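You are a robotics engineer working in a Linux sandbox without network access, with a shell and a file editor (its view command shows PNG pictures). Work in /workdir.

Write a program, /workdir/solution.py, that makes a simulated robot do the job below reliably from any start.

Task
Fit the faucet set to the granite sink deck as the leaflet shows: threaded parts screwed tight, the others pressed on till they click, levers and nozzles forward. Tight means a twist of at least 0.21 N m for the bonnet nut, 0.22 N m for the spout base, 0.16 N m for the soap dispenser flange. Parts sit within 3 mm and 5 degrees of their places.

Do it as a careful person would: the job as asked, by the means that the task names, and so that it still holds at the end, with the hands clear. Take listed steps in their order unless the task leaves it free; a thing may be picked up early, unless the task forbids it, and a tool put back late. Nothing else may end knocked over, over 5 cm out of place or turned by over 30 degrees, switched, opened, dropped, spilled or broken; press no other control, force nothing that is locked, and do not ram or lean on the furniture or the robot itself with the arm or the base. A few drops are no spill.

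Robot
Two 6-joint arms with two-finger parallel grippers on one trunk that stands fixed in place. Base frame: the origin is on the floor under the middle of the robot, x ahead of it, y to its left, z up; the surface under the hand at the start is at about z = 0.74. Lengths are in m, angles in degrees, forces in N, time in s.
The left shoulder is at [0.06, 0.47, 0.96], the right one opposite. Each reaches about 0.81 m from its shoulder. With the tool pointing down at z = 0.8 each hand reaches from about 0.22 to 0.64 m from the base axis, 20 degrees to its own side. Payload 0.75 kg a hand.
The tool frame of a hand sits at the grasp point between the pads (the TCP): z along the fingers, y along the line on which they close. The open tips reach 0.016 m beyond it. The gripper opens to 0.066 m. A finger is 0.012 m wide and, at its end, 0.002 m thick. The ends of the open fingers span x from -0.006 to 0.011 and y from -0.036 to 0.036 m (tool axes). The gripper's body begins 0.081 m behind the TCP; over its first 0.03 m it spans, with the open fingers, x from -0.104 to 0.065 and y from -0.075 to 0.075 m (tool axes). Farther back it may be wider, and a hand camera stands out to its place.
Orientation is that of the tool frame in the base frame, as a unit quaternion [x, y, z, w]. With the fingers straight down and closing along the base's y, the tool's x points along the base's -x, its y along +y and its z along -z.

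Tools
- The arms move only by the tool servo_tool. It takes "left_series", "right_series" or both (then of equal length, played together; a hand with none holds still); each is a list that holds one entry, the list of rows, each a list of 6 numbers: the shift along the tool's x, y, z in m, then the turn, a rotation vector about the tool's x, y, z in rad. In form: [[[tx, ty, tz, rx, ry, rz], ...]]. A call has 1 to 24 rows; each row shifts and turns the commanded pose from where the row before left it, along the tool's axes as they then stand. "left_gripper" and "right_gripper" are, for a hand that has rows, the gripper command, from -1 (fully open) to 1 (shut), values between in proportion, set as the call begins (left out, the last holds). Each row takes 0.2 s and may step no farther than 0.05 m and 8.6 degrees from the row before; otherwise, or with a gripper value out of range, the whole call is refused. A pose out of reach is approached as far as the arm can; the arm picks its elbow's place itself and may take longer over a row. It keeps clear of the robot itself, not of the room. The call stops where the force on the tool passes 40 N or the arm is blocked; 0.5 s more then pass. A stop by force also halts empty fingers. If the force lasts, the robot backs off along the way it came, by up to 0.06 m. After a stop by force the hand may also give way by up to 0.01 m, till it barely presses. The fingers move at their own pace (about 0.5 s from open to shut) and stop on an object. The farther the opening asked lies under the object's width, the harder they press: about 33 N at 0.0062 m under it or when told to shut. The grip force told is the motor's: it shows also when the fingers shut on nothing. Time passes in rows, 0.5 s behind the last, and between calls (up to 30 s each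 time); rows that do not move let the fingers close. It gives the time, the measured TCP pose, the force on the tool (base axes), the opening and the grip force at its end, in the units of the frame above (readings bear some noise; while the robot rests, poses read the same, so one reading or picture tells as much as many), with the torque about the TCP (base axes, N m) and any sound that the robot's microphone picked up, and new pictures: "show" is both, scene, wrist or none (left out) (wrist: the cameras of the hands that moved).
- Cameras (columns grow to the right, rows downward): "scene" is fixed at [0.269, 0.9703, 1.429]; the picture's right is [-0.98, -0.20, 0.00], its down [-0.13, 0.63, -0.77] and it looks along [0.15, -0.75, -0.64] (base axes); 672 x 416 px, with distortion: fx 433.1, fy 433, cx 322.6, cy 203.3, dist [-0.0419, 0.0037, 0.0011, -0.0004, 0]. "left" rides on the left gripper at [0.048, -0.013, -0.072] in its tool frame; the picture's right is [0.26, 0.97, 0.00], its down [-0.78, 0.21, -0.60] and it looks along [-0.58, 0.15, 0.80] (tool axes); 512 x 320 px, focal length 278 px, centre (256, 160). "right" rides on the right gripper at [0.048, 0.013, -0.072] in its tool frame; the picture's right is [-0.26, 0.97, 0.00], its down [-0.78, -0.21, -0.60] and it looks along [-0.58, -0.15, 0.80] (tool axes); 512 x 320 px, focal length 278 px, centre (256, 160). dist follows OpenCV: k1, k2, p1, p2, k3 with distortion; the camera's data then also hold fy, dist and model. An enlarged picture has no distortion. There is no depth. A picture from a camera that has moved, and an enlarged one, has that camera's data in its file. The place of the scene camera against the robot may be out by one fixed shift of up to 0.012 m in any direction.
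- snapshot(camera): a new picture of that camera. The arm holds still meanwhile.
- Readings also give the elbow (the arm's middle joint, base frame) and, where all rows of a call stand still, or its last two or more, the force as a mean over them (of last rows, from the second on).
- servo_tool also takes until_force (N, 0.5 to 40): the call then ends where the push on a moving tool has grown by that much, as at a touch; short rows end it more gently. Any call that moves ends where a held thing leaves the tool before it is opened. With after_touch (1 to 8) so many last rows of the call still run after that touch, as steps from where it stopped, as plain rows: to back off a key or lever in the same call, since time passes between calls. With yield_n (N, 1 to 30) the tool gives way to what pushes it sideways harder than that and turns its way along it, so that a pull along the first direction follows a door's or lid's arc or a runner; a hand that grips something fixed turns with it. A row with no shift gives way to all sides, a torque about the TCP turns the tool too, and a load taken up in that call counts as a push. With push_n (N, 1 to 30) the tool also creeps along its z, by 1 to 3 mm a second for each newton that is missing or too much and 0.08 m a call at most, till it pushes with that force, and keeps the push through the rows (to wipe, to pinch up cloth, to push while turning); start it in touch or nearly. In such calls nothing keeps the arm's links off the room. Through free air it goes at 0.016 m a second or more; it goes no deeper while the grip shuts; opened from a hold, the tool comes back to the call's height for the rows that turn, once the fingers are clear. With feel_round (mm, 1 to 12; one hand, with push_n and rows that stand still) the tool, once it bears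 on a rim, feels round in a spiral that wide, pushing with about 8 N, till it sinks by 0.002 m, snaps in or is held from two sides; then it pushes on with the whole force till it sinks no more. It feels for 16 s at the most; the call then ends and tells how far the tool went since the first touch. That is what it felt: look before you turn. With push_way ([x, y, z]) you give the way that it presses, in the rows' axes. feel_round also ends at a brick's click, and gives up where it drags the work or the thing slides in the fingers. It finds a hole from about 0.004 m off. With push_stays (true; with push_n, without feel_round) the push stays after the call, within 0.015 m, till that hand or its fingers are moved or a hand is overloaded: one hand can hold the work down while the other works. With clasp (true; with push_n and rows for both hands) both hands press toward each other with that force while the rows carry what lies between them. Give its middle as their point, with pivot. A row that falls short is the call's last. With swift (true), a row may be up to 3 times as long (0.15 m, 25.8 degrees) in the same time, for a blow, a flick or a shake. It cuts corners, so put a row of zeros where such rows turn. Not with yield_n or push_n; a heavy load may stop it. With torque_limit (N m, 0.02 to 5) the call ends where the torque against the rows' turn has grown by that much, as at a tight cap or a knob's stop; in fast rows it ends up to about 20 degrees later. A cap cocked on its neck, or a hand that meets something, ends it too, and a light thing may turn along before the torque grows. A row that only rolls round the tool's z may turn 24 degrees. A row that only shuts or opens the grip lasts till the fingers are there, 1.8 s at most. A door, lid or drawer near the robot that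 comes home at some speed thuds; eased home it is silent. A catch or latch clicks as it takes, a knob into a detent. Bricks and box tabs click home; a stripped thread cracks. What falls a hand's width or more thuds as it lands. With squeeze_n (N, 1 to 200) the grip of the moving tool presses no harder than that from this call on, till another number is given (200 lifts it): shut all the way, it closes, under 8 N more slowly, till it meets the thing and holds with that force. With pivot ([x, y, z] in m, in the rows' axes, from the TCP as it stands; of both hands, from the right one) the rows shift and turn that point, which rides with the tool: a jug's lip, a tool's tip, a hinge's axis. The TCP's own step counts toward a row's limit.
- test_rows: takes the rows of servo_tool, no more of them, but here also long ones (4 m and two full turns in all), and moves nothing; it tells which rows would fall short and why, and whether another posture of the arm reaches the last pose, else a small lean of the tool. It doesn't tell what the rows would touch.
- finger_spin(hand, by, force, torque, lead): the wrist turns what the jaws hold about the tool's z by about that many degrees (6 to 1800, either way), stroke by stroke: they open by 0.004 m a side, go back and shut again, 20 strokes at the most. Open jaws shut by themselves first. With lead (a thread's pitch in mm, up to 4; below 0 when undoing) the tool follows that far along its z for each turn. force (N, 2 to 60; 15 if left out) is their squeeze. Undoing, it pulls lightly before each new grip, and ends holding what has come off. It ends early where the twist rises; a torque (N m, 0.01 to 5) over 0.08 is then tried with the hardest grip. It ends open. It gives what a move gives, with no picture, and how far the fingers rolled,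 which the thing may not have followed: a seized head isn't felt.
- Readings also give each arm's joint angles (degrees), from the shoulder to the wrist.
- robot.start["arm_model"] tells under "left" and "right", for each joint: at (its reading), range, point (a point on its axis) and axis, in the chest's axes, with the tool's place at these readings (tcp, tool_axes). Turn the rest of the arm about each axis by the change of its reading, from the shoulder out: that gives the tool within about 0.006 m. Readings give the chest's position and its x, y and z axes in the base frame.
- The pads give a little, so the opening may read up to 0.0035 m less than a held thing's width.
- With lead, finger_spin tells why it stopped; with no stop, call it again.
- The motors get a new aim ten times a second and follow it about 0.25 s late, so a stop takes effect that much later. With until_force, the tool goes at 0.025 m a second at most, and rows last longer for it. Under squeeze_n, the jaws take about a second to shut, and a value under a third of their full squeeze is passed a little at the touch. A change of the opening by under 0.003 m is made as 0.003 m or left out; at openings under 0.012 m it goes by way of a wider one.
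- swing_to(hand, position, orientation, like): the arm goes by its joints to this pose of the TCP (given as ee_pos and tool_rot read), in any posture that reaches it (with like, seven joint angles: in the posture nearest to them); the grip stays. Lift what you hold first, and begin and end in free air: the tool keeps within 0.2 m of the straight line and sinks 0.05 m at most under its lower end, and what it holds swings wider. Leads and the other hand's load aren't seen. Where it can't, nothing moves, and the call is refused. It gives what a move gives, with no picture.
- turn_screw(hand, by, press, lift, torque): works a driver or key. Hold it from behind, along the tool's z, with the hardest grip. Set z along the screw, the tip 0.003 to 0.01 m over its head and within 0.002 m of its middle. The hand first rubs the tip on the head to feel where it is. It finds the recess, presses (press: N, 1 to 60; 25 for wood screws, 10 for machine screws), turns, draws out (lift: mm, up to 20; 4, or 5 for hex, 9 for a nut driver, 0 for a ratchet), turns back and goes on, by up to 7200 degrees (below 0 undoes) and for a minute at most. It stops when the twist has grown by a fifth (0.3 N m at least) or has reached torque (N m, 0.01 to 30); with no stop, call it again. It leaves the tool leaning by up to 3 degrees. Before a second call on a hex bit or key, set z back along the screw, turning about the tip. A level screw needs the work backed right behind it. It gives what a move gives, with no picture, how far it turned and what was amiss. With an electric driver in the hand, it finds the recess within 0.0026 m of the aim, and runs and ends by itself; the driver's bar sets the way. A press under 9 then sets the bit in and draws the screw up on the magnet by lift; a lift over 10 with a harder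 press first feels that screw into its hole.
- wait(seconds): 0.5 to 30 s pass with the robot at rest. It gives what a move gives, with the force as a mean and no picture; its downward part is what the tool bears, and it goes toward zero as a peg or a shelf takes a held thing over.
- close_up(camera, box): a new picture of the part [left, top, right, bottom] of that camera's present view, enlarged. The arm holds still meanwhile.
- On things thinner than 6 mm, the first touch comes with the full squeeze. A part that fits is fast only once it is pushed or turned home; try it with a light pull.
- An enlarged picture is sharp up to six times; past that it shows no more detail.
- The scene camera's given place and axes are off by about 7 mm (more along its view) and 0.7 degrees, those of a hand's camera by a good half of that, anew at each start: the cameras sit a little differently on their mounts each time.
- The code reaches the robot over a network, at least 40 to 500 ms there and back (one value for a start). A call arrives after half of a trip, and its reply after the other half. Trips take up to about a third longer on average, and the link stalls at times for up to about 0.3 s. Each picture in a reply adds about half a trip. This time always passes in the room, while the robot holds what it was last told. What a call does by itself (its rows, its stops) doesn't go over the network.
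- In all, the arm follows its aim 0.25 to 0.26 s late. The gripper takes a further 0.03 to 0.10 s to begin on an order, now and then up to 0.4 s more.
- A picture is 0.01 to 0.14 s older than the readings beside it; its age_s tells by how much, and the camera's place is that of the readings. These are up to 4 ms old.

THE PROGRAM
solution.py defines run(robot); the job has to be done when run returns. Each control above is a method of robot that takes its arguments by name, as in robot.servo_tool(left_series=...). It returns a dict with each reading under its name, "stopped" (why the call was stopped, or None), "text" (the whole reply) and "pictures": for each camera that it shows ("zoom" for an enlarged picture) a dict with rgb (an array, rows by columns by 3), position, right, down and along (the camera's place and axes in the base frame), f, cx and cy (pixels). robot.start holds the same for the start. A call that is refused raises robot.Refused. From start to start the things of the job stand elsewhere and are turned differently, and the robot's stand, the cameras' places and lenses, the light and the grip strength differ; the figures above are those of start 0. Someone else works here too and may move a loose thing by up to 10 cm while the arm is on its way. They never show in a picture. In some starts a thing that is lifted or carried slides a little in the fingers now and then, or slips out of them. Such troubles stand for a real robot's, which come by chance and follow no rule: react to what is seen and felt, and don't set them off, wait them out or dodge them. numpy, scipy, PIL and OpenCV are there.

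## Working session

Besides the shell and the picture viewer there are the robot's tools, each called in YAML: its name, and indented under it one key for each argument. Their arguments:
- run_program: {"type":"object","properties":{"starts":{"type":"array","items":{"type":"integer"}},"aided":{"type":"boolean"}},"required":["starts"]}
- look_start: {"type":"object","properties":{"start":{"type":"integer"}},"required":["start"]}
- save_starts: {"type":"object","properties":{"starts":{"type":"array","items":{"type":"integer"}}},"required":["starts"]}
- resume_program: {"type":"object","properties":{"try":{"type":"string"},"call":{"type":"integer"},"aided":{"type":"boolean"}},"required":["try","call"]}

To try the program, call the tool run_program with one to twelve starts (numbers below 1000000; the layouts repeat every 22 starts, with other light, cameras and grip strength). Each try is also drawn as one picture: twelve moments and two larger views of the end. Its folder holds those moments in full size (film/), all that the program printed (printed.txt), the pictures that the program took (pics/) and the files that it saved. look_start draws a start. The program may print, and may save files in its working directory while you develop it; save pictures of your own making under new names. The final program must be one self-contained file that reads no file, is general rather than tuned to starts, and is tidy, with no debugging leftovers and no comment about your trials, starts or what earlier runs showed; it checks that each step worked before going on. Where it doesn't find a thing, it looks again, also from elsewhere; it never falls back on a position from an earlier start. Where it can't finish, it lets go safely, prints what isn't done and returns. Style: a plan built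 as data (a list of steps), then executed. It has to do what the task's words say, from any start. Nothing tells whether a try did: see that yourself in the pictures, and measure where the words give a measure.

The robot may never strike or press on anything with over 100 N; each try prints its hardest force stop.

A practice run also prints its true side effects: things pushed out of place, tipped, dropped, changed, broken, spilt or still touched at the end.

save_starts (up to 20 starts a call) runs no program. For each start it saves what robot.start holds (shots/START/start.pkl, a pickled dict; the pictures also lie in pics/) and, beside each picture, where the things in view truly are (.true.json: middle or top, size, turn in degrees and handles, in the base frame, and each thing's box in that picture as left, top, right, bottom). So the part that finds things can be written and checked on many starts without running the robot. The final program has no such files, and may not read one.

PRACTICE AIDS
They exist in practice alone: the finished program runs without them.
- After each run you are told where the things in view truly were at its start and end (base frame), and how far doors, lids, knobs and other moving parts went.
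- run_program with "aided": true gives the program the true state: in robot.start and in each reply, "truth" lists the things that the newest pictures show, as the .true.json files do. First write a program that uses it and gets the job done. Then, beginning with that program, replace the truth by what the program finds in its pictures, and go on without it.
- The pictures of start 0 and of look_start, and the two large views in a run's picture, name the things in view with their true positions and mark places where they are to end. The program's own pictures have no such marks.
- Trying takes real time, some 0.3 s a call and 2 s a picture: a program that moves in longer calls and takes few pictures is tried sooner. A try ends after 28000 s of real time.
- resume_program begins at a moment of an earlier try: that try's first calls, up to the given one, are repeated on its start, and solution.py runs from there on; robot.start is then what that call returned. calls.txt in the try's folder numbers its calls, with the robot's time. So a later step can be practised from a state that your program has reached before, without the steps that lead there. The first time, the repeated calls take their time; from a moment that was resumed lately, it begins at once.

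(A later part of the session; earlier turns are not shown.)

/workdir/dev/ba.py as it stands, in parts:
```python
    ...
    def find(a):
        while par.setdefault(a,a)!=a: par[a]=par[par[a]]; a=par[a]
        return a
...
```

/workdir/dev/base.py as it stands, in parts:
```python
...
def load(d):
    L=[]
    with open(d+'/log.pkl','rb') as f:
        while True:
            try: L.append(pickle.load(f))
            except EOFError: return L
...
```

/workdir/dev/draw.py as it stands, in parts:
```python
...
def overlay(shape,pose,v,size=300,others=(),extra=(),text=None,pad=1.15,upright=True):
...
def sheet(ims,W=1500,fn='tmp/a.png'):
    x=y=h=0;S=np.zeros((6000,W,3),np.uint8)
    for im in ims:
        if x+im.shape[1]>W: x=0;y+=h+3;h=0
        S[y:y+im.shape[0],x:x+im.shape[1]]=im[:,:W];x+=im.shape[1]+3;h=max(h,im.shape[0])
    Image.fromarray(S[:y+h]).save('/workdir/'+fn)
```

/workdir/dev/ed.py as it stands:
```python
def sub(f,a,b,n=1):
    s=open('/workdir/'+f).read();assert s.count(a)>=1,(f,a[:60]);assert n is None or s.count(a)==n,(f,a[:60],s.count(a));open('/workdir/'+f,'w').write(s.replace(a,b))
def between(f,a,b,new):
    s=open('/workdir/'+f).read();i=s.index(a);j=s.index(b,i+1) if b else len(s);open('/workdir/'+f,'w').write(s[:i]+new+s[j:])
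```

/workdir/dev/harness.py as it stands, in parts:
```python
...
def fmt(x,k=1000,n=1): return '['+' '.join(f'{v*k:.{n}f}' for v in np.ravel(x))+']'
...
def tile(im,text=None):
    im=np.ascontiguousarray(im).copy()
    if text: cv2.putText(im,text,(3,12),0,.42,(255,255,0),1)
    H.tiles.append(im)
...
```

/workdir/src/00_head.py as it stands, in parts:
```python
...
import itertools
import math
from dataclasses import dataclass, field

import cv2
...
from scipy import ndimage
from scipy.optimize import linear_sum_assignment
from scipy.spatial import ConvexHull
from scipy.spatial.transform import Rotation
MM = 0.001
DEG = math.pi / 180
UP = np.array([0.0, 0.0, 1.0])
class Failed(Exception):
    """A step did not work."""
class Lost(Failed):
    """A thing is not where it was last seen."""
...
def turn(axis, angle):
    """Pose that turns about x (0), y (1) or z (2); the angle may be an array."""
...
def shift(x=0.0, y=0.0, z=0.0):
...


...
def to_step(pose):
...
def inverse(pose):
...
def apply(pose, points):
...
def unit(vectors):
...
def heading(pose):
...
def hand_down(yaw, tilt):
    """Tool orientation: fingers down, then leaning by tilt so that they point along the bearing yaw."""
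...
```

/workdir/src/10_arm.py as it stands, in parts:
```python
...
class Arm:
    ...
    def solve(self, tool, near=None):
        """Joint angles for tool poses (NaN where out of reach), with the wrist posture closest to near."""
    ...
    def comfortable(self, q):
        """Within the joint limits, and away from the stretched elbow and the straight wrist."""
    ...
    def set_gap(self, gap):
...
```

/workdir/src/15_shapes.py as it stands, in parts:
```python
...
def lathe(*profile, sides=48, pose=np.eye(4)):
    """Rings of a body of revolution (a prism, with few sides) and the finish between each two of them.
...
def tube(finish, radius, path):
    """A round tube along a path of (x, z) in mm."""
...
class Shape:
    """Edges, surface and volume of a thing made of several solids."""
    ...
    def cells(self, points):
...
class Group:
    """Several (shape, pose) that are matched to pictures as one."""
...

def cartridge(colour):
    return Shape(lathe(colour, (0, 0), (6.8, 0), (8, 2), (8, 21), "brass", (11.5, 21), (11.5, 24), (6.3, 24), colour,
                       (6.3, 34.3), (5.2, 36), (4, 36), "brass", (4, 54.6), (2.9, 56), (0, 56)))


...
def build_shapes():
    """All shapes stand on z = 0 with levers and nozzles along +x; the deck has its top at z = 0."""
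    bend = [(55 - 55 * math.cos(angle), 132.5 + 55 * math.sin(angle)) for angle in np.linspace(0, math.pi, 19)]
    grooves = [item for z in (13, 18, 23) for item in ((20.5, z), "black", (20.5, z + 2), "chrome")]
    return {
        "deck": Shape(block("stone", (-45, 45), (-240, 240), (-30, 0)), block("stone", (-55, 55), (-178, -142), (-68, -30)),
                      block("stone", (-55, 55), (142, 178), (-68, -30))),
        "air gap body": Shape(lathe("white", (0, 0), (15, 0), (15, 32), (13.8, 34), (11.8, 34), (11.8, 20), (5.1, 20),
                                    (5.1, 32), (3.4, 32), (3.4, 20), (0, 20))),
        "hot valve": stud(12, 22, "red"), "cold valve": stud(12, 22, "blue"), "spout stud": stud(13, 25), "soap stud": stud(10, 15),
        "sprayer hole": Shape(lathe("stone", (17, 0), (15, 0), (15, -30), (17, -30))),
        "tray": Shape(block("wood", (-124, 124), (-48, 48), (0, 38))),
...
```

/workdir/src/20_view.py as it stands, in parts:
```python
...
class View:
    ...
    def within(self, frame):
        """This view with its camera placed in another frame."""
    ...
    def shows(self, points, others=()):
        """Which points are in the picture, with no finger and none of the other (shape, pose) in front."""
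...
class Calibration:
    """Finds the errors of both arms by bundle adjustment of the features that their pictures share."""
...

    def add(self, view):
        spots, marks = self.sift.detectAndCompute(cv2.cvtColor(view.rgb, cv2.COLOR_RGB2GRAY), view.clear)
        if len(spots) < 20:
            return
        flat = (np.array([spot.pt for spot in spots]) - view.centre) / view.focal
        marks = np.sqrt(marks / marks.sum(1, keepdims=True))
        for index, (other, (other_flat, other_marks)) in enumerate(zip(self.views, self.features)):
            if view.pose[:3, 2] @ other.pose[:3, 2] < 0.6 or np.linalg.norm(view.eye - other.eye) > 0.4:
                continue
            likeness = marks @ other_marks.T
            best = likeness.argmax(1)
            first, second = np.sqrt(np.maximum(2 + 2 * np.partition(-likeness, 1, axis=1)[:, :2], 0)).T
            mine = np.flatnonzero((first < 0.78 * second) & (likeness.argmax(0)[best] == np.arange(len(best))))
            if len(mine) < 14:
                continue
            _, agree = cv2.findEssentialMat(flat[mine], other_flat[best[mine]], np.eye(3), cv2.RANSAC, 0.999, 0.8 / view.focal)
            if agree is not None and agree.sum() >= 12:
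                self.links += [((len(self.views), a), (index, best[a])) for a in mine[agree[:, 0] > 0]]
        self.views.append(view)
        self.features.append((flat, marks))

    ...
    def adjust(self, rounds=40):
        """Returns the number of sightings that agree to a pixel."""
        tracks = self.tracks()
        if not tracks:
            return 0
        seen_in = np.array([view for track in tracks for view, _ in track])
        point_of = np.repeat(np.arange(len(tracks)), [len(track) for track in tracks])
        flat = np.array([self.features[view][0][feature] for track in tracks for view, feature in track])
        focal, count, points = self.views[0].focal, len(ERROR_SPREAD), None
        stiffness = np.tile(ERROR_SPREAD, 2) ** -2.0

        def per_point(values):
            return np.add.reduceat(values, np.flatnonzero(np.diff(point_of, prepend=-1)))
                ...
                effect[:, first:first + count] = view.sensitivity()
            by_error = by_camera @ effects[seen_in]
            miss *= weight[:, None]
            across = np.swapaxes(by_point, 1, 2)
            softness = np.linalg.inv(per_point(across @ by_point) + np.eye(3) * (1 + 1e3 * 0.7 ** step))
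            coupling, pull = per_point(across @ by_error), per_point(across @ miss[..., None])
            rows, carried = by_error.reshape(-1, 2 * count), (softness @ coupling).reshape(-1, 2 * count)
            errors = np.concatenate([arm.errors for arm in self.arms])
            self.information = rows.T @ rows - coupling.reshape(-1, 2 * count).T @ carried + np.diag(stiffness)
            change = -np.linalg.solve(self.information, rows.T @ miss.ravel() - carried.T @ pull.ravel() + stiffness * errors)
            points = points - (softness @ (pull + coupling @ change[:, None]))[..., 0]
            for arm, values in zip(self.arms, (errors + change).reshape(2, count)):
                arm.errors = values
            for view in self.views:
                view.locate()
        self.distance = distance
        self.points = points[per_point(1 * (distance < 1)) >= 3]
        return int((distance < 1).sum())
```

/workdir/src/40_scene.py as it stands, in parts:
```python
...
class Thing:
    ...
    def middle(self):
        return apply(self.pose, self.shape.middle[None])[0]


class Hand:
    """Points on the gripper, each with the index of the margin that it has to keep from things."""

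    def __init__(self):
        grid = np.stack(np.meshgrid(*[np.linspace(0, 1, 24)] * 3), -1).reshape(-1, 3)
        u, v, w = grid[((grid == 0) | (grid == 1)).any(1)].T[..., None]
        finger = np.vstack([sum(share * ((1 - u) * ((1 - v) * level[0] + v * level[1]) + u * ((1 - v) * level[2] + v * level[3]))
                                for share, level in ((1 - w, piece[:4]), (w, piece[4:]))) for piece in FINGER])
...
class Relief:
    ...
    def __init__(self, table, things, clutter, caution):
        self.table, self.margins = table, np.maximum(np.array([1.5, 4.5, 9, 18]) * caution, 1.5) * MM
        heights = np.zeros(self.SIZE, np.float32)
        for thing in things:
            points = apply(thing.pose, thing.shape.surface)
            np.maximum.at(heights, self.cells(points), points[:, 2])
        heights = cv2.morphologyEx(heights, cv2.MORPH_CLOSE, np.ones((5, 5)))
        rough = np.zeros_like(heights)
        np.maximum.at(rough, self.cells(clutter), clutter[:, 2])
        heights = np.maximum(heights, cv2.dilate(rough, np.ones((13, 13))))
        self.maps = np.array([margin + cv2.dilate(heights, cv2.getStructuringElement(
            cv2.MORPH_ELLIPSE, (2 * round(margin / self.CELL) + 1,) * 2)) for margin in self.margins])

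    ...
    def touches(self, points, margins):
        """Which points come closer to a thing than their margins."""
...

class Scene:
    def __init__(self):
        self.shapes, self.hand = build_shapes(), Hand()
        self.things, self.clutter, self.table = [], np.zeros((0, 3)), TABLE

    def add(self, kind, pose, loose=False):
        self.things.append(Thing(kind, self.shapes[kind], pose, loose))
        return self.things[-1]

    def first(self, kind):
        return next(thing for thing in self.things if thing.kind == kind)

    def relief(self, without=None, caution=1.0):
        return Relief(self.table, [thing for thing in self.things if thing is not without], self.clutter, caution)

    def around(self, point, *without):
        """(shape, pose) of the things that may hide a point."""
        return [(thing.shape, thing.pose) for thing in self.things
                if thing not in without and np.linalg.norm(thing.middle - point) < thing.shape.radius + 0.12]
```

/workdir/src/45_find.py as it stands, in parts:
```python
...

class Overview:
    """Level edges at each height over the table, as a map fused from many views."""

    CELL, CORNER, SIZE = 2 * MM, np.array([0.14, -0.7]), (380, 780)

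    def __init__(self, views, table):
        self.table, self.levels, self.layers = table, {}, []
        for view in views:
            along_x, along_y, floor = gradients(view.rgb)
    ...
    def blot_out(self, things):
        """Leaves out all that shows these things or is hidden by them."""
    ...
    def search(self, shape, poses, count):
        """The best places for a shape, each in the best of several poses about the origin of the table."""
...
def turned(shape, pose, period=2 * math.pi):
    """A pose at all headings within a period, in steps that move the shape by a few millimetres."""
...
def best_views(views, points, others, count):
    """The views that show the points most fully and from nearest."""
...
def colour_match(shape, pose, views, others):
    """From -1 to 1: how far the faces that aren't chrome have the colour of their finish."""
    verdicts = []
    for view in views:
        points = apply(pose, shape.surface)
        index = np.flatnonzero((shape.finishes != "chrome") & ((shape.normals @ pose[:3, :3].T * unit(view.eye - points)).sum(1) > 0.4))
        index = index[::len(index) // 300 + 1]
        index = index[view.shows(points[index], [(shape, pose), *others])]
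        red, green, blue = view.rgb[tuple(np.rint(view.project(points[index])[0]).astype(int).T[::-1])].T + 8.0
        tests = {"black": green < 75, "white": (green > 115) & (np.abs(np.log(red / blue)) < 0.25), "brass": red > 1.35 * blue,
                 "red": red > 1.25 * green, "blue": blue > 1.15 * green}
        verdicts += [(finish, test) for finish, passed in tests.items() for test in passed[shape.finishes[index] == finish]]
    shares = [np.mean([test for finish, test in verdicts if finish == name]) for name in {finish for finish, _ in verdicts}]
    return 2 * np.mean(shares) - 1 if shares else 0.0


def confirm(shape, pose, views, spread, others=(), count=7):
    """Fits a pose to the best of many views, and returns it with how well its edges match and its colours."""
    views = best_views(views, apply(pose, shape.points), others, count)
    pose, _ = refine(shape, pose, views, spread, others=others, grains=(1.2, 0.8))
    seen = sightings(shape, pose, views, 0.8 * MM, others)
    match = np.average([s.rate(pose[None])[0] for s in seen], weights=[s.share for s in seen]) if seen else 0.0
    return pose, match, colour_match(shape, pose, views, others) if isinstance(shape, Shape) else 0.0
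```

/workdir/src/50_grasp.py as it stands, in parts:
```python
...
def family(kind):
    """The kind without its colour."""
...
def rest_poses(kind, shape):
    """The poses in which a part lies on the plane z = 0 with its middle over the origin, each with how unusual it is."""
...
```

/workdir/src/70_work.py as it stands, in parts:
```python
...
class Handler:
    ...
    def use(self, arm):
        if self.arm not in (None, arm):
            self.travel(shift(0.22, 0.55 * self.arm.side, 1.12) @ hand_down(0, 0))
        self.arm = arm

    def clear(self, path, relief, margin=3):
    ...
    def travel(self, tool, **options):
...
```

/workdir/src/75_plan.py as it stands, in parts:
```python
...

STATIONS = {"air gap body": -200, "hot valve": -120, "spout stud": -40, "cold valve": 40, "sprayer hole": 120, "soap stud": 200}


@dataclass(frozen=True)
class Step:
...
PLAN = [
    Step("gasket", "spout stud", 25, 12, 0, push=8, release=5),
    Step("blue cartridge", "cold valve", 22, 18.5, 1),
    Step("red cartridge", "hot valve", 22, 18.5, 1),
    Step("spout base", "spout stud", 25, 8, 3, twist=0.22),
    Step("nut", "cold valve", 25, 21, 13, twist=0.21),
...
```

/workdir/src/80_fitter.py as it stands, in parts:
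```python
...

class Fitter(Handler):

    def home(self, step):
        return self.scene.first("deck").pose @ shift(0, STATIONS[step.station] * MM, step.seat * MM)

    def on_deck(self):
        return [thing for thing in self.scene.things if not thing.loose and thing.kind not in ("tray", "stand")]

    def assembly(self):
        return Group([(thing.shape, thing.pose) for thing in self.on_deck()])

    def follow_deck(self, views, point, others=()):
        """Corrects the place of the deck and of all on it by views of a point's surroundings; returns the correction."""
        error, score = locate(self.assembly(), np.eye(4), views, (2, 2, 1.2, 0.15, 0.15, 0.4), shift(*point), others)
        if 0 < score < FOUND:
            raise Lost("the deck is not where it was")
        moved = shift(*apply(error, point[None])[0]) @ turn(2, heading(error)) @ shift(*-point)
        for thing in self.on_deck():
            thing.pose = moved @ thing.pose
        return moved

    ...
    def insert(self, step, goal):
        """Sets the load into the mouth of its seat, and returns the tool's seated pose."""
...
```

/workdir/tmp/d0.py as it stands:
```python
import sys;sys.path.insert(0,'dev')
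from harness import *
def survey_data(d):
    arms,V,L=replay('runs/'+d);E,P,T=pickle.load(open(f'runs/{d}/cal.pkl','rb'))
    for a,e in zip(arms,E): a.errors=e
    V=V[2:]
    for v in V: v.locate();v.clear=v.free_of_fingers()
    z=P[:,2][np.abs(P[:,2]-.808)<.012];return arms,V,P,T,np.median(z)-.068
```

View /workdir/tmp/a.png

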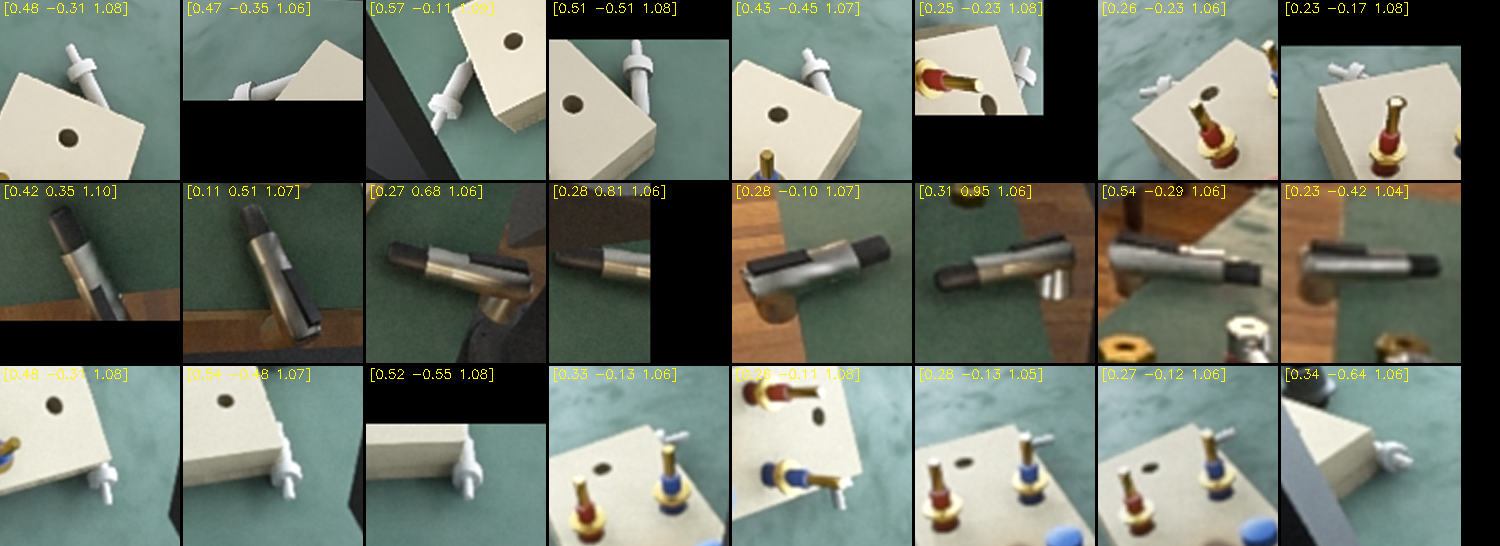

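```bash
cd /workdir && python - <<'EOF'
import sys;sys.path.insert(0,'dev')
from ed import *
sub('src/15_shapes.py','(20.5, z), "black", (20.5, z + 2), "chrome")','(20.5, z), "groove", (20.5, z + 2), "chrome")')
sub('src/45_find.py','''    """Fits a pose to the best of many views, and returns it with how well its edges match and its colours."""''','''    """Fits a pose to the best of many views, and returns how well its edges and colours match there, and the pose."""''')
sub('src/45_find.py','''    return pose, match, colour_match(shape, pose, views, others) if isinstance(shape, Shape) else 0.0
''','''    return match + (0.2 * colour_match(shape, pose, views, others) if isinstance(shape, Shape) else 0), pose
''')
sub('src/45_find.py','''faces that aren't chrome have''','''coloured faces have''')
sub('src/40_scene.py','''        rough = np.zeros_like(heights)
        np.maximum.at(rough, self.cells(clutter), clutter[:, 2])
        heights = np.maximum(heights, cv2.dilate(rough, np.ones((13, 13))))
''','''        rough = np.zeros_like(heights)
        np.maximum.at(rough, self.cells(clutter), clutter[:, 2])
        heights = np.maximum(heights, cv2.erode(cv2.dilate(rough, np.ones((31, 31))), np.ones((21, 21))))
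''')
between('src/40_scene.py','class Scene:','    def add(','''class Scene:
    """The known things, points on all else that stands on the table, and an area that is sure to be table."""

    def __init__(self):
        self.shapes, self.hand = build_shapes(), Hand()
        self.things, self.clutter, self.table, self.area = [], np.zeros((0, 3)), TABLE, None

''')
sub('src/40_scene.py','''    def relief(self, without''','''    def on_deck(self):
        return [thing for thing in self.things if not thing.loose]

    def assembly(self):
        return Group([(thing.shape, thing.pose) for thing in self.on_deck()])

    def relief(self, without''')
between('src/80_fitter.py','    def on_deck(self)','    def follow_deck','')
sub('src/80_fitter.py','self.assembly()','self.scene.assembly()')
sub('src/80_fitter.py','self.on_deck()','self.scene.on_deck()')
sub('src/80_fitter.py','class Fitter(Handler):','class Fitter(Surveyor):')
sub('src/75_plan.py','''STATIONS = {"air gap body": -200, "hot valve": -120, "spout stud": -40, "cold valve": 40, "sprayer hole": 120, "soap stud": 200}


''','')
sub('src/15_shapes.py','''def cartridge(colour):''','''DECK_HEIGHT = 68 * MM
# Where the fittings stand along the deck, and where the tray and the stand hold their parts (mm).
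STATIONS = {"air gap body": -200, "hot valve": -120, "spout stud": -40, "cold valve": 40, "sprayer hole": 120, "soap stud": 200}
SLOTS = {"gasket": ("tray", 85, 0, 46), "button": ("tray", 24, 28, 30), "cartridge": ("tray", 32, 28, 28), "spout": ("stand", 88, 0, 7)}


def cartridge(colour):''')
EOF
cat > src/72_survey.py <<'EOF'
# ---------------------------------------------------------------- surveying the table

HEADROOM = 0.215
RECOGNISED = 0.35


class Surveyor(Handler):
    """Looks over the whole table, and finds the deck and the parts."""

    def __init__(self, robot):
        super().__init__(robot)
        self.random = np.random.default_rng(0)

    def outlooks(self, arm, targets, tilts, sweep):
        """Tool poses high over the table from which the camera looks at the targets, as far as the arm can take them."""
        count = len(targets)
        tools = hand_down(self.random.uniform(-sweep, sweep, count) * DEG, self.random.uniform(*tilts, count) * DEG)
        tools = tools @ turn(0, self.random.uniform(-15, 15, count) * DEG)
        cameras, body = tools @ inverse(arm.sample.tool) @ arm.sample.pose, apply(tools, self.scene.hand.points(GRIP_OPEN))
        sight = unit(cameras[:, :3, 2] - 0.15 * cameras[:, :3, 1])
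        distance = (HEADROOM + 0.025 + cameras[:, 2, 3] - body[..., 2].min(1)) / np.maximum(-sight[:, 2], 0.1)
        places = targets - distance[:, None] * sight - cameras[:, :3, 3]
        tools = shift(*places.T) @ tools
        q, ahead = arm.solve(tools), body[..., 0] + places[:, :1]
        farthest = np.where(np.abs(places[:, 1] + 0.38) < 0.1, 0.78, 0.68)
        return tools[arm.comfortable(q) & (np.abs(q[:, 0]) < 100 * DEG) & (q[:, 2] < 145 * DEG) & (places[:, 1] * arm.side > -0.12)
                     & (distance < 0.62) & (ahead.max(1) < farthest) & (ahead.min(1) > 0.08)]

    def viewpoints(self, arm, varied):
        """Tool poses that look steeply down on all of an arm's side; if varied, also slanting ones for the calibration."""
        grid = np.array(list(itertools.product(np.arange(0.24, 0.77, 0.04), np.arange(-0.08, 0.7, 0.04) * arm.side, [TABLE])))
        grid = grid[grid[:, 1] > -0.56]
        chosen = []
        for x, y, tilt in itertools.product((0.38, 0.58), (-0.03, 0.15, 0.33), (-25, 5, 30)) if varied else ():
            chosen += list(self.outlooks(arm, np.tile([x, y * arm.side, TABLE], (150, 1)), (tilt - 14, tilt + 14), 120)[:1])
        offered = np.concatenate([self.outlooks(arm, grid, (-60, 0), 180) for _ in range(6)])
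        worth = np.array([arm.sample.within(arm.sample.tool @ inverse(tool)).shows(grid) * unit(tool[:3, 3] + 0.07 * UP - grid)[:, 2] ** 8
                          for tool in [*chosen, *offered]])
        seen, worth = 0.05 + worth[:len(chosen)].sum(0), worth[len(chosen):]
        for _ in range(9 if varied else 13):
            best = np.log(seen + worth).sum(1).argmax()
            chosen.append(offered[best])
            seen, worth[best] = seen + worth[best], 0
        return chosen

    def tour(self, varied=False):
        """Views of the whole table from both hands."""
        views = []
        for arm in sorted(self.arms, key=lambda arm: arm is not self.arm):
            self.use(arm)
            arm.set_gap(GRIP_OPEN)
            tools = self.viewpoints(arm, varied)
            while tools:
                nearest = np.abs(arm.solve(np.array(tools)) - arm.goal).max(1).argmin()
                self.travel(tools.pop(nearest), show="wrist", rest=3)
                views.append(arm.view())
        return views

    def calibrate(self):
        """Finds the errors of the arms and the height of the table; returns the views taken and the points seen in them."""
        calibration, self.scene.table = Calibration(self.arms), TABLE + HEADROOM - 0.02
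        for self.arm in self.arms:
            self.park()
        for _ in range(3):
            for view in self.tour(varied=True):
                calibration.add(view)
            if calibration.adjust():
                heights = calibration.points[:, 2] - DECK_HEIGHT
                self.scene.table = np.median(heights[np.abs(heights - TABLE) < 0.014])
                return calibration.views, calibration.points
        raise Failed("the cameras can't be calibrated")

    def find_deck(self, overview, views):
        scene, deck = self.scene, self.scene.shapes["deck"]
        if not scene.things:
            scene.add("deck", np.eye(4))
            for kind, y in STATIONS.items():
                scene.add(kind, shift(y=y * MM))
        rough = [confirm(deck, pose, views, (3, 3, 1, 0.1, 0.1, 1))
                 for pose in overview.search(deck, turned(deck, shift(z=DECK_HEIGHT), math.pi), 3)]
        moved = max(rough, key=MERIT)[1] @ turn(2, [0, math.pi]) @ inverse(scene.first("deck").pose)
        merit, moved = max((confirm(scene.assembly(), pose, views, (2, 2, 1, 0.01, 0.01, 0.5), count=10) for pose in moved), key=MERIT)
        if merit < RECOGNISED:
            raise Lost("the deck can't be found")
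        for thing in scene.on_deck():
            thing.pose = moved @ thing.pose
        scene.table = scene.first("deck").pose[2, 3] - DECK_HEIGHT

    def candidates(self, kind, overview, oddness):
        """Poses at which a kind of thing may be, each with how unusual it is."""
        shape = self.scene.shapes[kind]
        if kind in ("tray", "stand"):
            return [(pose, 0) for pose in overview.search(shape, turned(shape, np.eye(4), math.pi), 3)]
        found = []
        if family(kind) in SLOTS:
            holder, x, y, z = SLOTS[family(kind)]
            slots = [thing.pose @ shift(end * x * MM, side * MM, z * MM) for thing in self.scene.things if thing.kind == holder
                     for end in (1, -1) for side in {y, -y}]
            found = [(slot @ turn(2, yaw * DEG), 0) for slot in slots for yaw in (range(0, 360, 15) if kind == "spout" else [0])]
        for rest, odd in rest_poses(kind, shape) if oddness or not found else ():
            if odd <= oddness:
                period = 2 * math.pi if family(kind) in KEYED or abs(rest[2, 2]) < 0.99 else math.pi / 3 if kind == "nut" else 0
                found += [(pose, odd) for pose in overview.search(shape, turned(shape, rest, period), 5)]
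        return found

    def recognise(self, wanted, views, offers):
        """Adds the wanted kinds to the scene at the offered (kind, pose, oddness) that match best; returns those still wanted."""
        scene, rated = self.scene, []
        for kind, pose, oddness in offers:
            shape = scene.shapes[kind]
            others = scene.around(apply(pose, shape.middle[None])[0])
            lean = 0.05 if pose[2, 2] > 0.999 and kind != "spout" else 1.5
            merit, pose = confirm(shape, pose, views, (2.5, 2.5, 1, lean, lean, 4), others)
            for roll in range(0, 360, 30) if kind == "sprayer" and merit > 0.2 else ():
                merit, pose = max((merit, pose), confirm(shape, pose @ turn(2, 30 * DEG * (1 + roll // 30)), views, (2.5, 2.5, 1, 6, 6, 4), others), key=MERIT)
            rated.append((merit - 0.03 * oddness, Thing(kind, shape, pose, True)))
        wanted = list(wanted)
        for merit, thing in sorted(rated, key=MERIT, reverse=True):
            if merit > RECOGNISED and thing.kind in wanted and not any(thing.overlaps(other) for other in scene.things):
                wanted.remove(thing.kind)
                scene.things.append(thing)
                print(thing.kind, round(float(merit), 2), end="; ")
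        return wanted

    def find_all(self, views, parts):
        """Finds the deck, the tray, the stand and the parts anew; returns the kinds that it could not find."""
        scene, overview = self.scene, Overview(views, self.scene.table)
        earlier, scene.things = [thing for thing in scene.things if thing.loose], scene.on_deck()
        self.find_deck(overview, views)
        self.recognise(["tray", "stand"], views, [(kind, *offer) for kind in ("tray", "stand") for offer in self.candidates(kind, overview, 0)])
        overview.blot_out([thing for thing in scene.things if thing.shape.radius > 0.1])
        for oddness in (1,) if earlier else (0, 1):
            offers = [(kind, *offer) for kind in sorted(set(parts)) for offer in self.candidates(kind, overview, oddness)]
            parts = self.recognise(parts, views, offers + [(thing.kind, thing.pose, 0) for thing in earlier if thing.kind in parts])
        return parts

    def survey(self, parts, views=()):
        views = list(views) or self.tour()
        for _ in range(3):
            missing = self.find_all(views, parts)
            if not missing:
                return
            views += self.tour()
        raise Failed("not found: " + ", ".join(missing))

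    def begin(self, parts):
        scene = self.scene
        views, points = self.calibrate()
        self.survey(parts, views)
        points = points[(points[:, 0] > 0.35) & (np.abs(points[:, 2] - scene.table - 0.16) < 0.15) & ~scene.relief().touches(points, 3)]
        scene.clutter = points[(np.linalg.norm(points[:, None] - points, axis=2) < 0.04).sum(1) > 3]
        scene.area = np.vstack([apply(thing.pose, thing.shape.sparse)[:, :2] for thing in scene.things if thing.kind != "sprayer"])
EOF
python - <<'EOF'
import sys;sys.path.insert(0,'dev')
from ed import *
sub('src/45_find.py','class Overview:','''MERIT = operator.itemgetter(0)


class Overview:''')
sub('src/00_head.py','import math\n','import math\nimport operator\n')
sub('src/40_scene.py','''        return apply(self.pose, self.shape.middle[None])[0]
''','''        return apply(self.pose, self.shape.middle[None])[0]

    def overlaps(self, other):
        """Whether the two take up much the same place on the table."""
        if (self.shape.radius > 0.1) != (other.shape.radius > 0.1) or self.kind == "spout" and other.kind == "stand":
            return False
        mine, theirs = (apply(thing.pose, thing.shape.sparse) for thing in (self, other))
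        distances = cKDTree(theirs).query(mine)[0]
        return (distances < 6 * MM).sum() > 0.3 * min(len(mine), len(theirs))
''')
sub('src/00_head.py','import ConvexHull','import ConvexHull, cKDTree')
sub('src/00_head.py','from scipy.optimize import linear_sum_assignment\n','')
sub('src/70_work.py','''        if self.arm not in (None, arm):
            self.travel(shift(0.22, 0.55 * self.arm.side, 1.12) @ hand_down(0, 0))
        self.arm = arm
''','''        if self.arm is not arm:
            self.park()
        self.arm = arm

    def park(self):
        self.travel(shift(0.22, 0.55 * self.arm.side, 1.12) @ hand_down(0, 0))
''')
sub('src/20_view.py','''        """Returns the number of sightings that agree to a pixel."""''','''        """Returns whether the errors are known well enough now."""''')
sub('src/20_view.py','''        if not tracks:
            return 0''','''        if not tracks:
            return False''')
sub('src/20_view.py','''            self.information = rows''','''            information = rows''')
sub('src/20_view.py','''solve(self.information, rows''','''solve(information, rows''')
sub('src/20_view.py','''        self.distance = distance
''','')
sub('src/20_view.py','''        return int((distance < 1).sum())''','''        doubt = np.sqrt(np.diag(np.linalg.inv(information))).reshape(2, count)
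        return np.median(distance) < 0.6 and doubt[:, 18:21].max() < 0.75 * MM''')
sub('src/20_view.py','''        if len(spots) < 20:
            return
        flat = (np.array([spot.pt for spot in spots]) - view.centre) / view.focal
        marks = np.sqrt(marks / marks.sum(1, keepdims=True))
''','''        flat = (np.reshape([spot.pt for spot in spots], (-1, 2)) - view.centre) / view.focal
        marks = np.sqrt(marks / marks.sum(1, keepdims=True)) if spots else None
''')
sub('src/20_view.py','''            if view.pose[:3, 2] @ other.pose[:3, 2] < 0.6 or np.linalg.norm(view.eye - other.eye) > 0.4:''','''            if min(len(flat), len(other_flat)) < 20 or view.pose[:3, 2] @ other.pose[:3, 2] < 0.6 or np.linalg.norm(view.eye - other.eye) > 0.4:''')
EOF
cat > tmp/d4.py <<'EOF'
from d0 import *
for d in sys.argv[1:]:
  arms,V,P,T,table=survey_data(d);t=time.time();w=Fitter(arms[0].robot);w.scene.table=table;print('\n'+d)
  print('MISSING',w.find_all(V,[s.part for s in PLAN]),round(time.time()-t))
  ims=[]
  for th in w.scene.things[7:]:
    others=w.scene.around(th.middle,th);ims.append(overlay(th.shape,th.pose,best_views(V,apply(th.pose,th.shape.points),others,1)[0],size=120,others=others,text=th.kind))
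    if th.kind.split()[-1] in('cartridge','button','gasket','spout'):
        h=inverse(w.scene.first('stand' if th.kind=='spout' else 'tray').pose)@th.pose;print(th.kind,fmt(h[:3,3]),end=' ')
  sheet(ims,fn=f'tmp/{d}.png');print(fmt(w.scene.first('deck').pose[:3,3]),heading(w.scene.first('deck').pose)/DEG)
import resource;print(resource.getrusage(0).ru_maxrss/1e3)
EOF
export OMP_NUM_THREADS=1 OPENBLAS_NUM_THREADS=1; python tmp/d4.py 031_start{0,6,2,5} > tmp/o1.txt 2>&1 & python tmp/d4.py 031_start{9,17,11,13} > tmp/o2.txt 2>&1; wait; cat tmp/o1.txt tmp/o2.txt
```

```text
031_start0
tray 0.81; stand 0.79; cap 1.08; red button 0.98; blue button 0.93; nut 0.84; nut 0.83; cold lever 0.8; hot lever 0.79; gasket 0.76; red cartridge 0.75; pump 0.71; blue cartridge 0.68; holder 0.67; flange 0.65; pump head 0.64; escutcheon 0.64; spout base 0.59; escutcheon 0.56; sprayer 0.51; cover 0.45; MISSING ['spout'] 53
red button [-23.9 28.0 29.4] blue button [-23.7 -27.6 29.7] gasket [-84.7 0.1 45.1] red cartridge [32.2 28.1 28.5] blue cartridge [32.1 -27.9 28.6] [611.2 186.1 810.1] 1.326848405159533

031_start6
tray 0.84; stand 0.84; cap 1.09; red button 0.97; blue button 0.94; gasket 0.84; nut 0.82; nut 0.79; hot lever 0.76; cold lever 0.76; holder 0.72; red cartridge 0.71; pump 0.7; pump head 0.65; spout base 0.64; escutcheon 0.61; blue cartridge 0.6; flange 0.59; sprayer 0.58; escutcheon 0.57; spout 0.52; cover 0.5; MISSING [] 38
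red button [-24.0 27.9 29.6] blue button [-24.1 -28.2 29.8] gasket [-85.0 -0.3 45.2] red cartridge [32.3 28.0 28.4] blue cartridge [32.2 -28.3 28.9] spout [-85.0 0.2 10.4] [506.9 16.5 807.2] -179.83571815299302

031_start2
stand 0.84; tray 0.81; red button 0.83; nut 0.83; blue button 0.83; nut 0.8; cap 0.78; holder 0.77; cold lever 0.75; hot lever 0.74; gasket 0.73; pump head 0.65; escutcheon 0.65; spout base 0.65; escutcheon 0.62; flange 0.57; spout 0.53; sprayer 0.53; red cartridge 0.52; blue cartridge 0.44; cover 0.44; pump 0.4; MISSING [] 40
red button [-23.7 27.9 30.0] blue button [-23.8 -28.1 30.0] gasket [-84.8 -0.2 45.5] spout [85.4 0.2 10.7] red cartridge [32.4 27.8 28.5] blue cartridge [32.3 -28.3 28.4] [557.7 9.6 809.3] -179.40164946788457

031_start5
stand 0.82; tray 0.77; cap 1.04; red button 1.0; blue button 0.94; cold lever 0.77; hot lever 0.76; nut 0.76; nut 0.76; holder 0.75; pump 0.73; gasket 0.7; blue cartridge 0.66; flange 0.65; red cartridge 0.62; pump head 0.61; sprayer 0.61; escutcheon 0.6; escutcheon 0.58; spout 0.55; spout base 0.53; cover 0.39; MISSING [] 42
red button [-25.0 28.0 28.9] blue button [-25.1 -27.8 29.5] gasket [-85.9 -0.5 44.2] blue cartridge [30.7 -27.9 29.0] red cartridge [31.3 28.0 28.7] spout [85.2 -0.5 10.8] [504.7 8.6 811.2] 179.02782904248642
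316.28

031_start9
tray 0.82; stand 0.78; cap 1.05; red button 0.99; blue button 0.97; nut 0.87; gasket 0.85; holder 0.82; nut 0.82; cold lever 0.81; hot lever 0.78; red cartridge 0.72; blue cartridge 0.69; spout base 0.66; escutcheon 0.64; flange 0.64; pump head 0.62; escutcheon 0.55; sprayer 0.52; spout 0.46; cover 0.42; MISSING ['pump'] 42
red button [-23.4 28.0 29.2] blue button [-23.5 -28.0 29.1] gasket [-84.5 -0.1 44.9] red cartridge [32.7 28.0 28.1] blue cartridge [32.5 -28.1 28.1] spout [-81.9 -0.2 8.6] [606.8 64.8 809.6] 179.89025240853354

031_start17
tray 0.84; stand 0.73; cap 0.96; red button 0.95; blue button 0.94; nut 0.81; nut 0.79; pump 0.74; holder 0.72; blue cartridge 0.72; cold lever 0.72; red cartridge 0.71; hot lever 0.69; gasket 0.67; pump head 0.62; escutcheon 0.61; escutcheon 0.61; flange 0.58; spout base 0.58; spout 0.52; sprayer 0.47; cover 0.42; MISSING [] 38
red button [-23.3 27.9 29.4] blue button [-23.3 -28.1 29.1] blue cartridge [32.8 -28.1 28.2] red cartridge [33.0 27.8 28.1] gasket [-84.3 -0.1 44.6] spout [85.3 -0.1 10.6] [507.6 67.6 811.3] -179.65475701946664

031_start11
tray 0.87; stand 0.81; cap 1.13; red button 0.96; blue button 0.91; nut 0.8; holder 0.77; pump 0.75; cold lever 0.75; hot lever 0.75; red cartridge 0.73; nut 0.72; blue cartridge 0.7; gasket 0.67; escutcheon 0.58; spout base 0.57; escutcheon 0.55; flange 0.54; pump head 0.53; MISSING ['cover', 'sprayer', 'spout'] 57
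red button [-23.5 27.7 29.3] blue button [-23.4 -28.3 29.3] red cartridge [32.7 27.8 27.6] blue cartridge [32.7 -28.6 28.2] gasket [-84.4 -0.3 44.8] [499.4 210.0 807.1] 177.25708301943294

031_start13
stand 0.78; tray 0.78; cap 0.99; nut 0.82; blue button 0.81; nut 0.81; hot lever 0.79; red button 0.76; cold lever 0.75; flange 0.68; escutcheon 0.68; holder 0.67; spout base 0.65; pump head 0.64; escutcheon 0.61; gasket 0.55; red cartridge 0.54; sprayer 0.51; blue cartridge 0.47; cover 0.46; pump 0.41; MISSING ['spout'] 56
blue button [23.3 27.9 30.2] red button [23.2 -27.7 29.9] gasket [84.1 0.3 45.1] red cartridge [-33.0 -27.9 27.8] blue cartridge [-32.9 28.2 28.4] [619.3 89.9 805.6] -178.4812036316291
313.544
```

```bash
cd /workdir && python - <<'EOF'
from PIL import Image
ims=[Image.open(f'tmp/031_start{k}.png') for k in (2,13,11,17,9)]
S=Image.new('RGB',(1500,sum(i.height+6 for i in ims)));y=0
for i in ims: S.paste(i,(0,y));y+=i.height+6
S.save('tmp/a.png')
EOF
```

```text
(no output)
```

View /workdir/tmp/a.png

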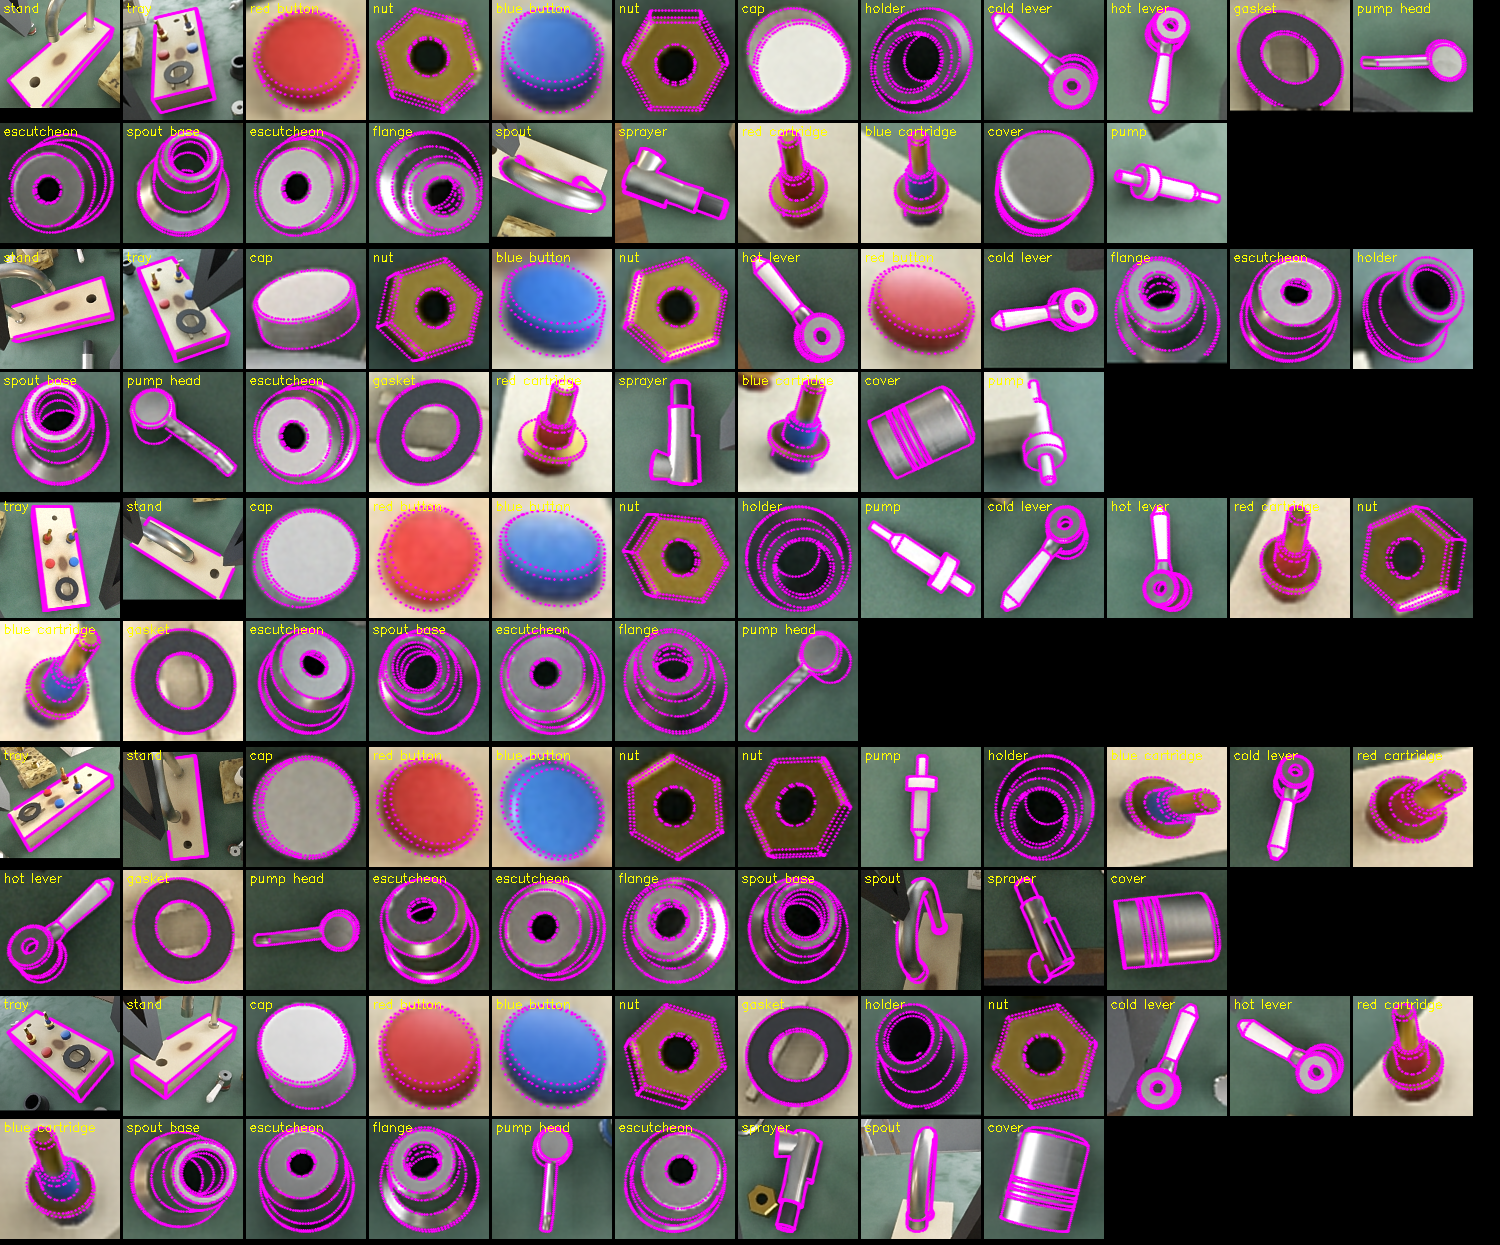

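View /workdir/shots/11/pics/000_scene.png

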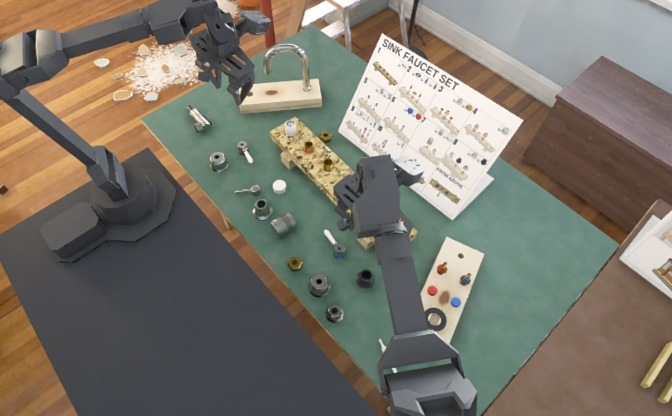

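```bash
cd /workdir && cat > tmp/d5.py <<'EOF'
from d0 import *
for k in(0,2,5,6,9,11,13,17):
  E,P,T=pickle.load(open(f'runs/031_start{k}/cal.pkl','rb'));table=np.median(P[:,2][np.abs(P[:,2]-.808)<.012])-.068
  D=[t for t in T if 'deck' in t['name']][0]['centre']
  Q=P[(P[:,0]>D[0]+.06)&(P[:,0]<1)&(P[:,2]>table+.01)&(P[:,2]<table+.4)&(abs(P[:,1]-D[1])<.4)];rng=np.random.default_rng(0);best=None
  for _ in range(300):
    a,b,c=Q[rng.choice(len(Q),3,False)];n=unit(np.cross(b-a,c-a));I=abs((Q-a)@n)<.004
    if best is None or I.sum()>best.sum(): best=I
  R=Q[best];m=R.mean(0);n=np.linalg.svd(R-m)[2][2];n*=np.sign(n[2]);side=unit(np.cross(UP,n));up=np.cross(n,side);foot=m-up*(m[2]-table)/up[2]
  print(k,len(Q),len(R),'slope',round(math.acos(n[2])/DEG,1),'yaw',round(math.atan2(-n[1],-n[0])/DEG),fmt(foot-D,1,3),'side',fmt([((R-foot)@side).min(),((R-foot)@side).max()],1,3),'up',fmt([((R-foot)@up).min(),((R-foot)@up).max()],1,3),[(t['foot_top_z'],t['size'],t['tilt']) for t in T if 'goose' in t['name']])
# spout fit
import itertools
def spout(top=132.5,r=55,rad=10,o0=105,o1=122,c0=30,orad=11.4):
    bend=[(r-r*math.cos(a),top+r*math.sin(a)) for a in np.linspace(0,math.pi,19)]
    return Shape(lathe("brass",(0,0),(7.5,0),(9,2.5),(9,c0),"chrome",(13.4,c0),(13.4,c0+6),(10,c0+11),(0,c0+11)),tube("chrome",rad,[(0,c0+9),(0,top-9),*bend,(2*r,top-9),(2*r,o1-3)]),lathe("chrome",(0,o0),(orad,o0),(orad,o1),(0,o1),pose=shift(x=2*r*MM)))
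S=build_shapes();data=[];ims=[]
for k in(2,5,6,17):
  arms,V,P,T,table=survey_data(f'031_start{k}');O=Overview(V,table);st=max((confirm(S['stand'],p,V,(3,3,1,.1,.1,1)) for p in O.search(S['stand'],turned(S['stand'],np.eye(4),math.pi),3) if p[1,3]>0),key=MERIT)[1]
  if st[0,0]<0: st=st@turn(2,math.pi)
  ot=[(S['stand'],st)];m,p=max((confirm(S['spout'],st@shift(.085,0,.010)@turn(2,(180+y)*DEG),V,(2,2,2,1.5,1.5,4),ot) for y in(-10,-5,0,5,10)),key=MERIT)
  W=best_views(V,apply(p,S['spout'].points),ot,10);data.append((p,W,ot));print(k,m,fmt(to_step(inverse(st)@p@turn(2,math.pi))[:3]),fmt(to_step(inverse(st)@p@turn(2,math.pi))[3:],1/DEG))
  W=sorted(W,key=lambda v:-abs(unit(v.eye-p[:3,3])@p[:3,1]))[:2]
  ims+=[overlay(S['spout'],p,v,size=370,others=ot) for v in W]
sheet(ims);pickle.dump([(p,ot[0][1]) for p,W,ot in data],open('tmp/sp.pkl','wb'))
EOF
python tmp/d5.py
```

```text
0 201 201 slope 60.4 yaw -4 [0.122 -0.059 -0.049] side [-0.210 0.196] up [0.022 0.267] [([0.745, 0.951], [0.027, 0.136, 0.202], 1)]
2 187 187 slope 59.4 yaw -6 [0.178 -0.014 -0.050] side [-0.210 0.230] up [0.008 0.273] [([0.745, 0.951], [0.027, 0.136, 0.202], 1)]
5 254 240 slope 59.8 yaw 2 [0.166 -0.095 -0.047] side [-0.203 0.193] up [0.014 0.269] [([0.745, 0.951], [0.027, 0.136, 0.202], 1)]
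6 240 231 slope 60.0 yaw -4 [0.194 -0.022 -0.052] side [-0.195 0.205] up [0.018 0.266] [([0.745, 0.951], [0.027, 0.136, 0.202], 1)]
9 169 169 slope 59.7 yaw 1 [0.108 -0.041 -0.049] side [-0.202 0.345] up [0.005 0.293] [([0.745, 0.951], [0.027, 0.136, 0.202], 1)]
11 253 241 slope 59.7 yaw 2 [0.153 -0.061 -0.052] side [-0.387 0.197] up [0.020 0.271] [([0.745, 0.951], [0.027, 0.136, 0.202], 1)]
13 153 153 slope 57.1 yaw 2 [0.161 0.091 -0.053] side [-0.196 0.452] up [-0.021 0.226] [([0.745, 0.951], [0.027, 0.136, 0.202], 1)]
17 203 198 slope 60.6 yaw -7 [0.168 0.056 -0.048] side [-0.228 0.177] up [0.025 0.268] [([0.745, 0.951], [0.027, 0.136, 0.202], 1)]
2 0.4992917223299058 [85.2 -0.0 10.4] [0.3 -0.9 -0.0]
5 0.5471747486589155 [85.2 -0.5 10.7] [-0.3 -0.9 -0.0]
6 0.520707556349795 [85.0 -0.2 10.3] [-0.2 -0.7 0.3]
17 0.5334222105876834 [85.8 0.3 10.8] [0.8 -1.3 -11.8]
```

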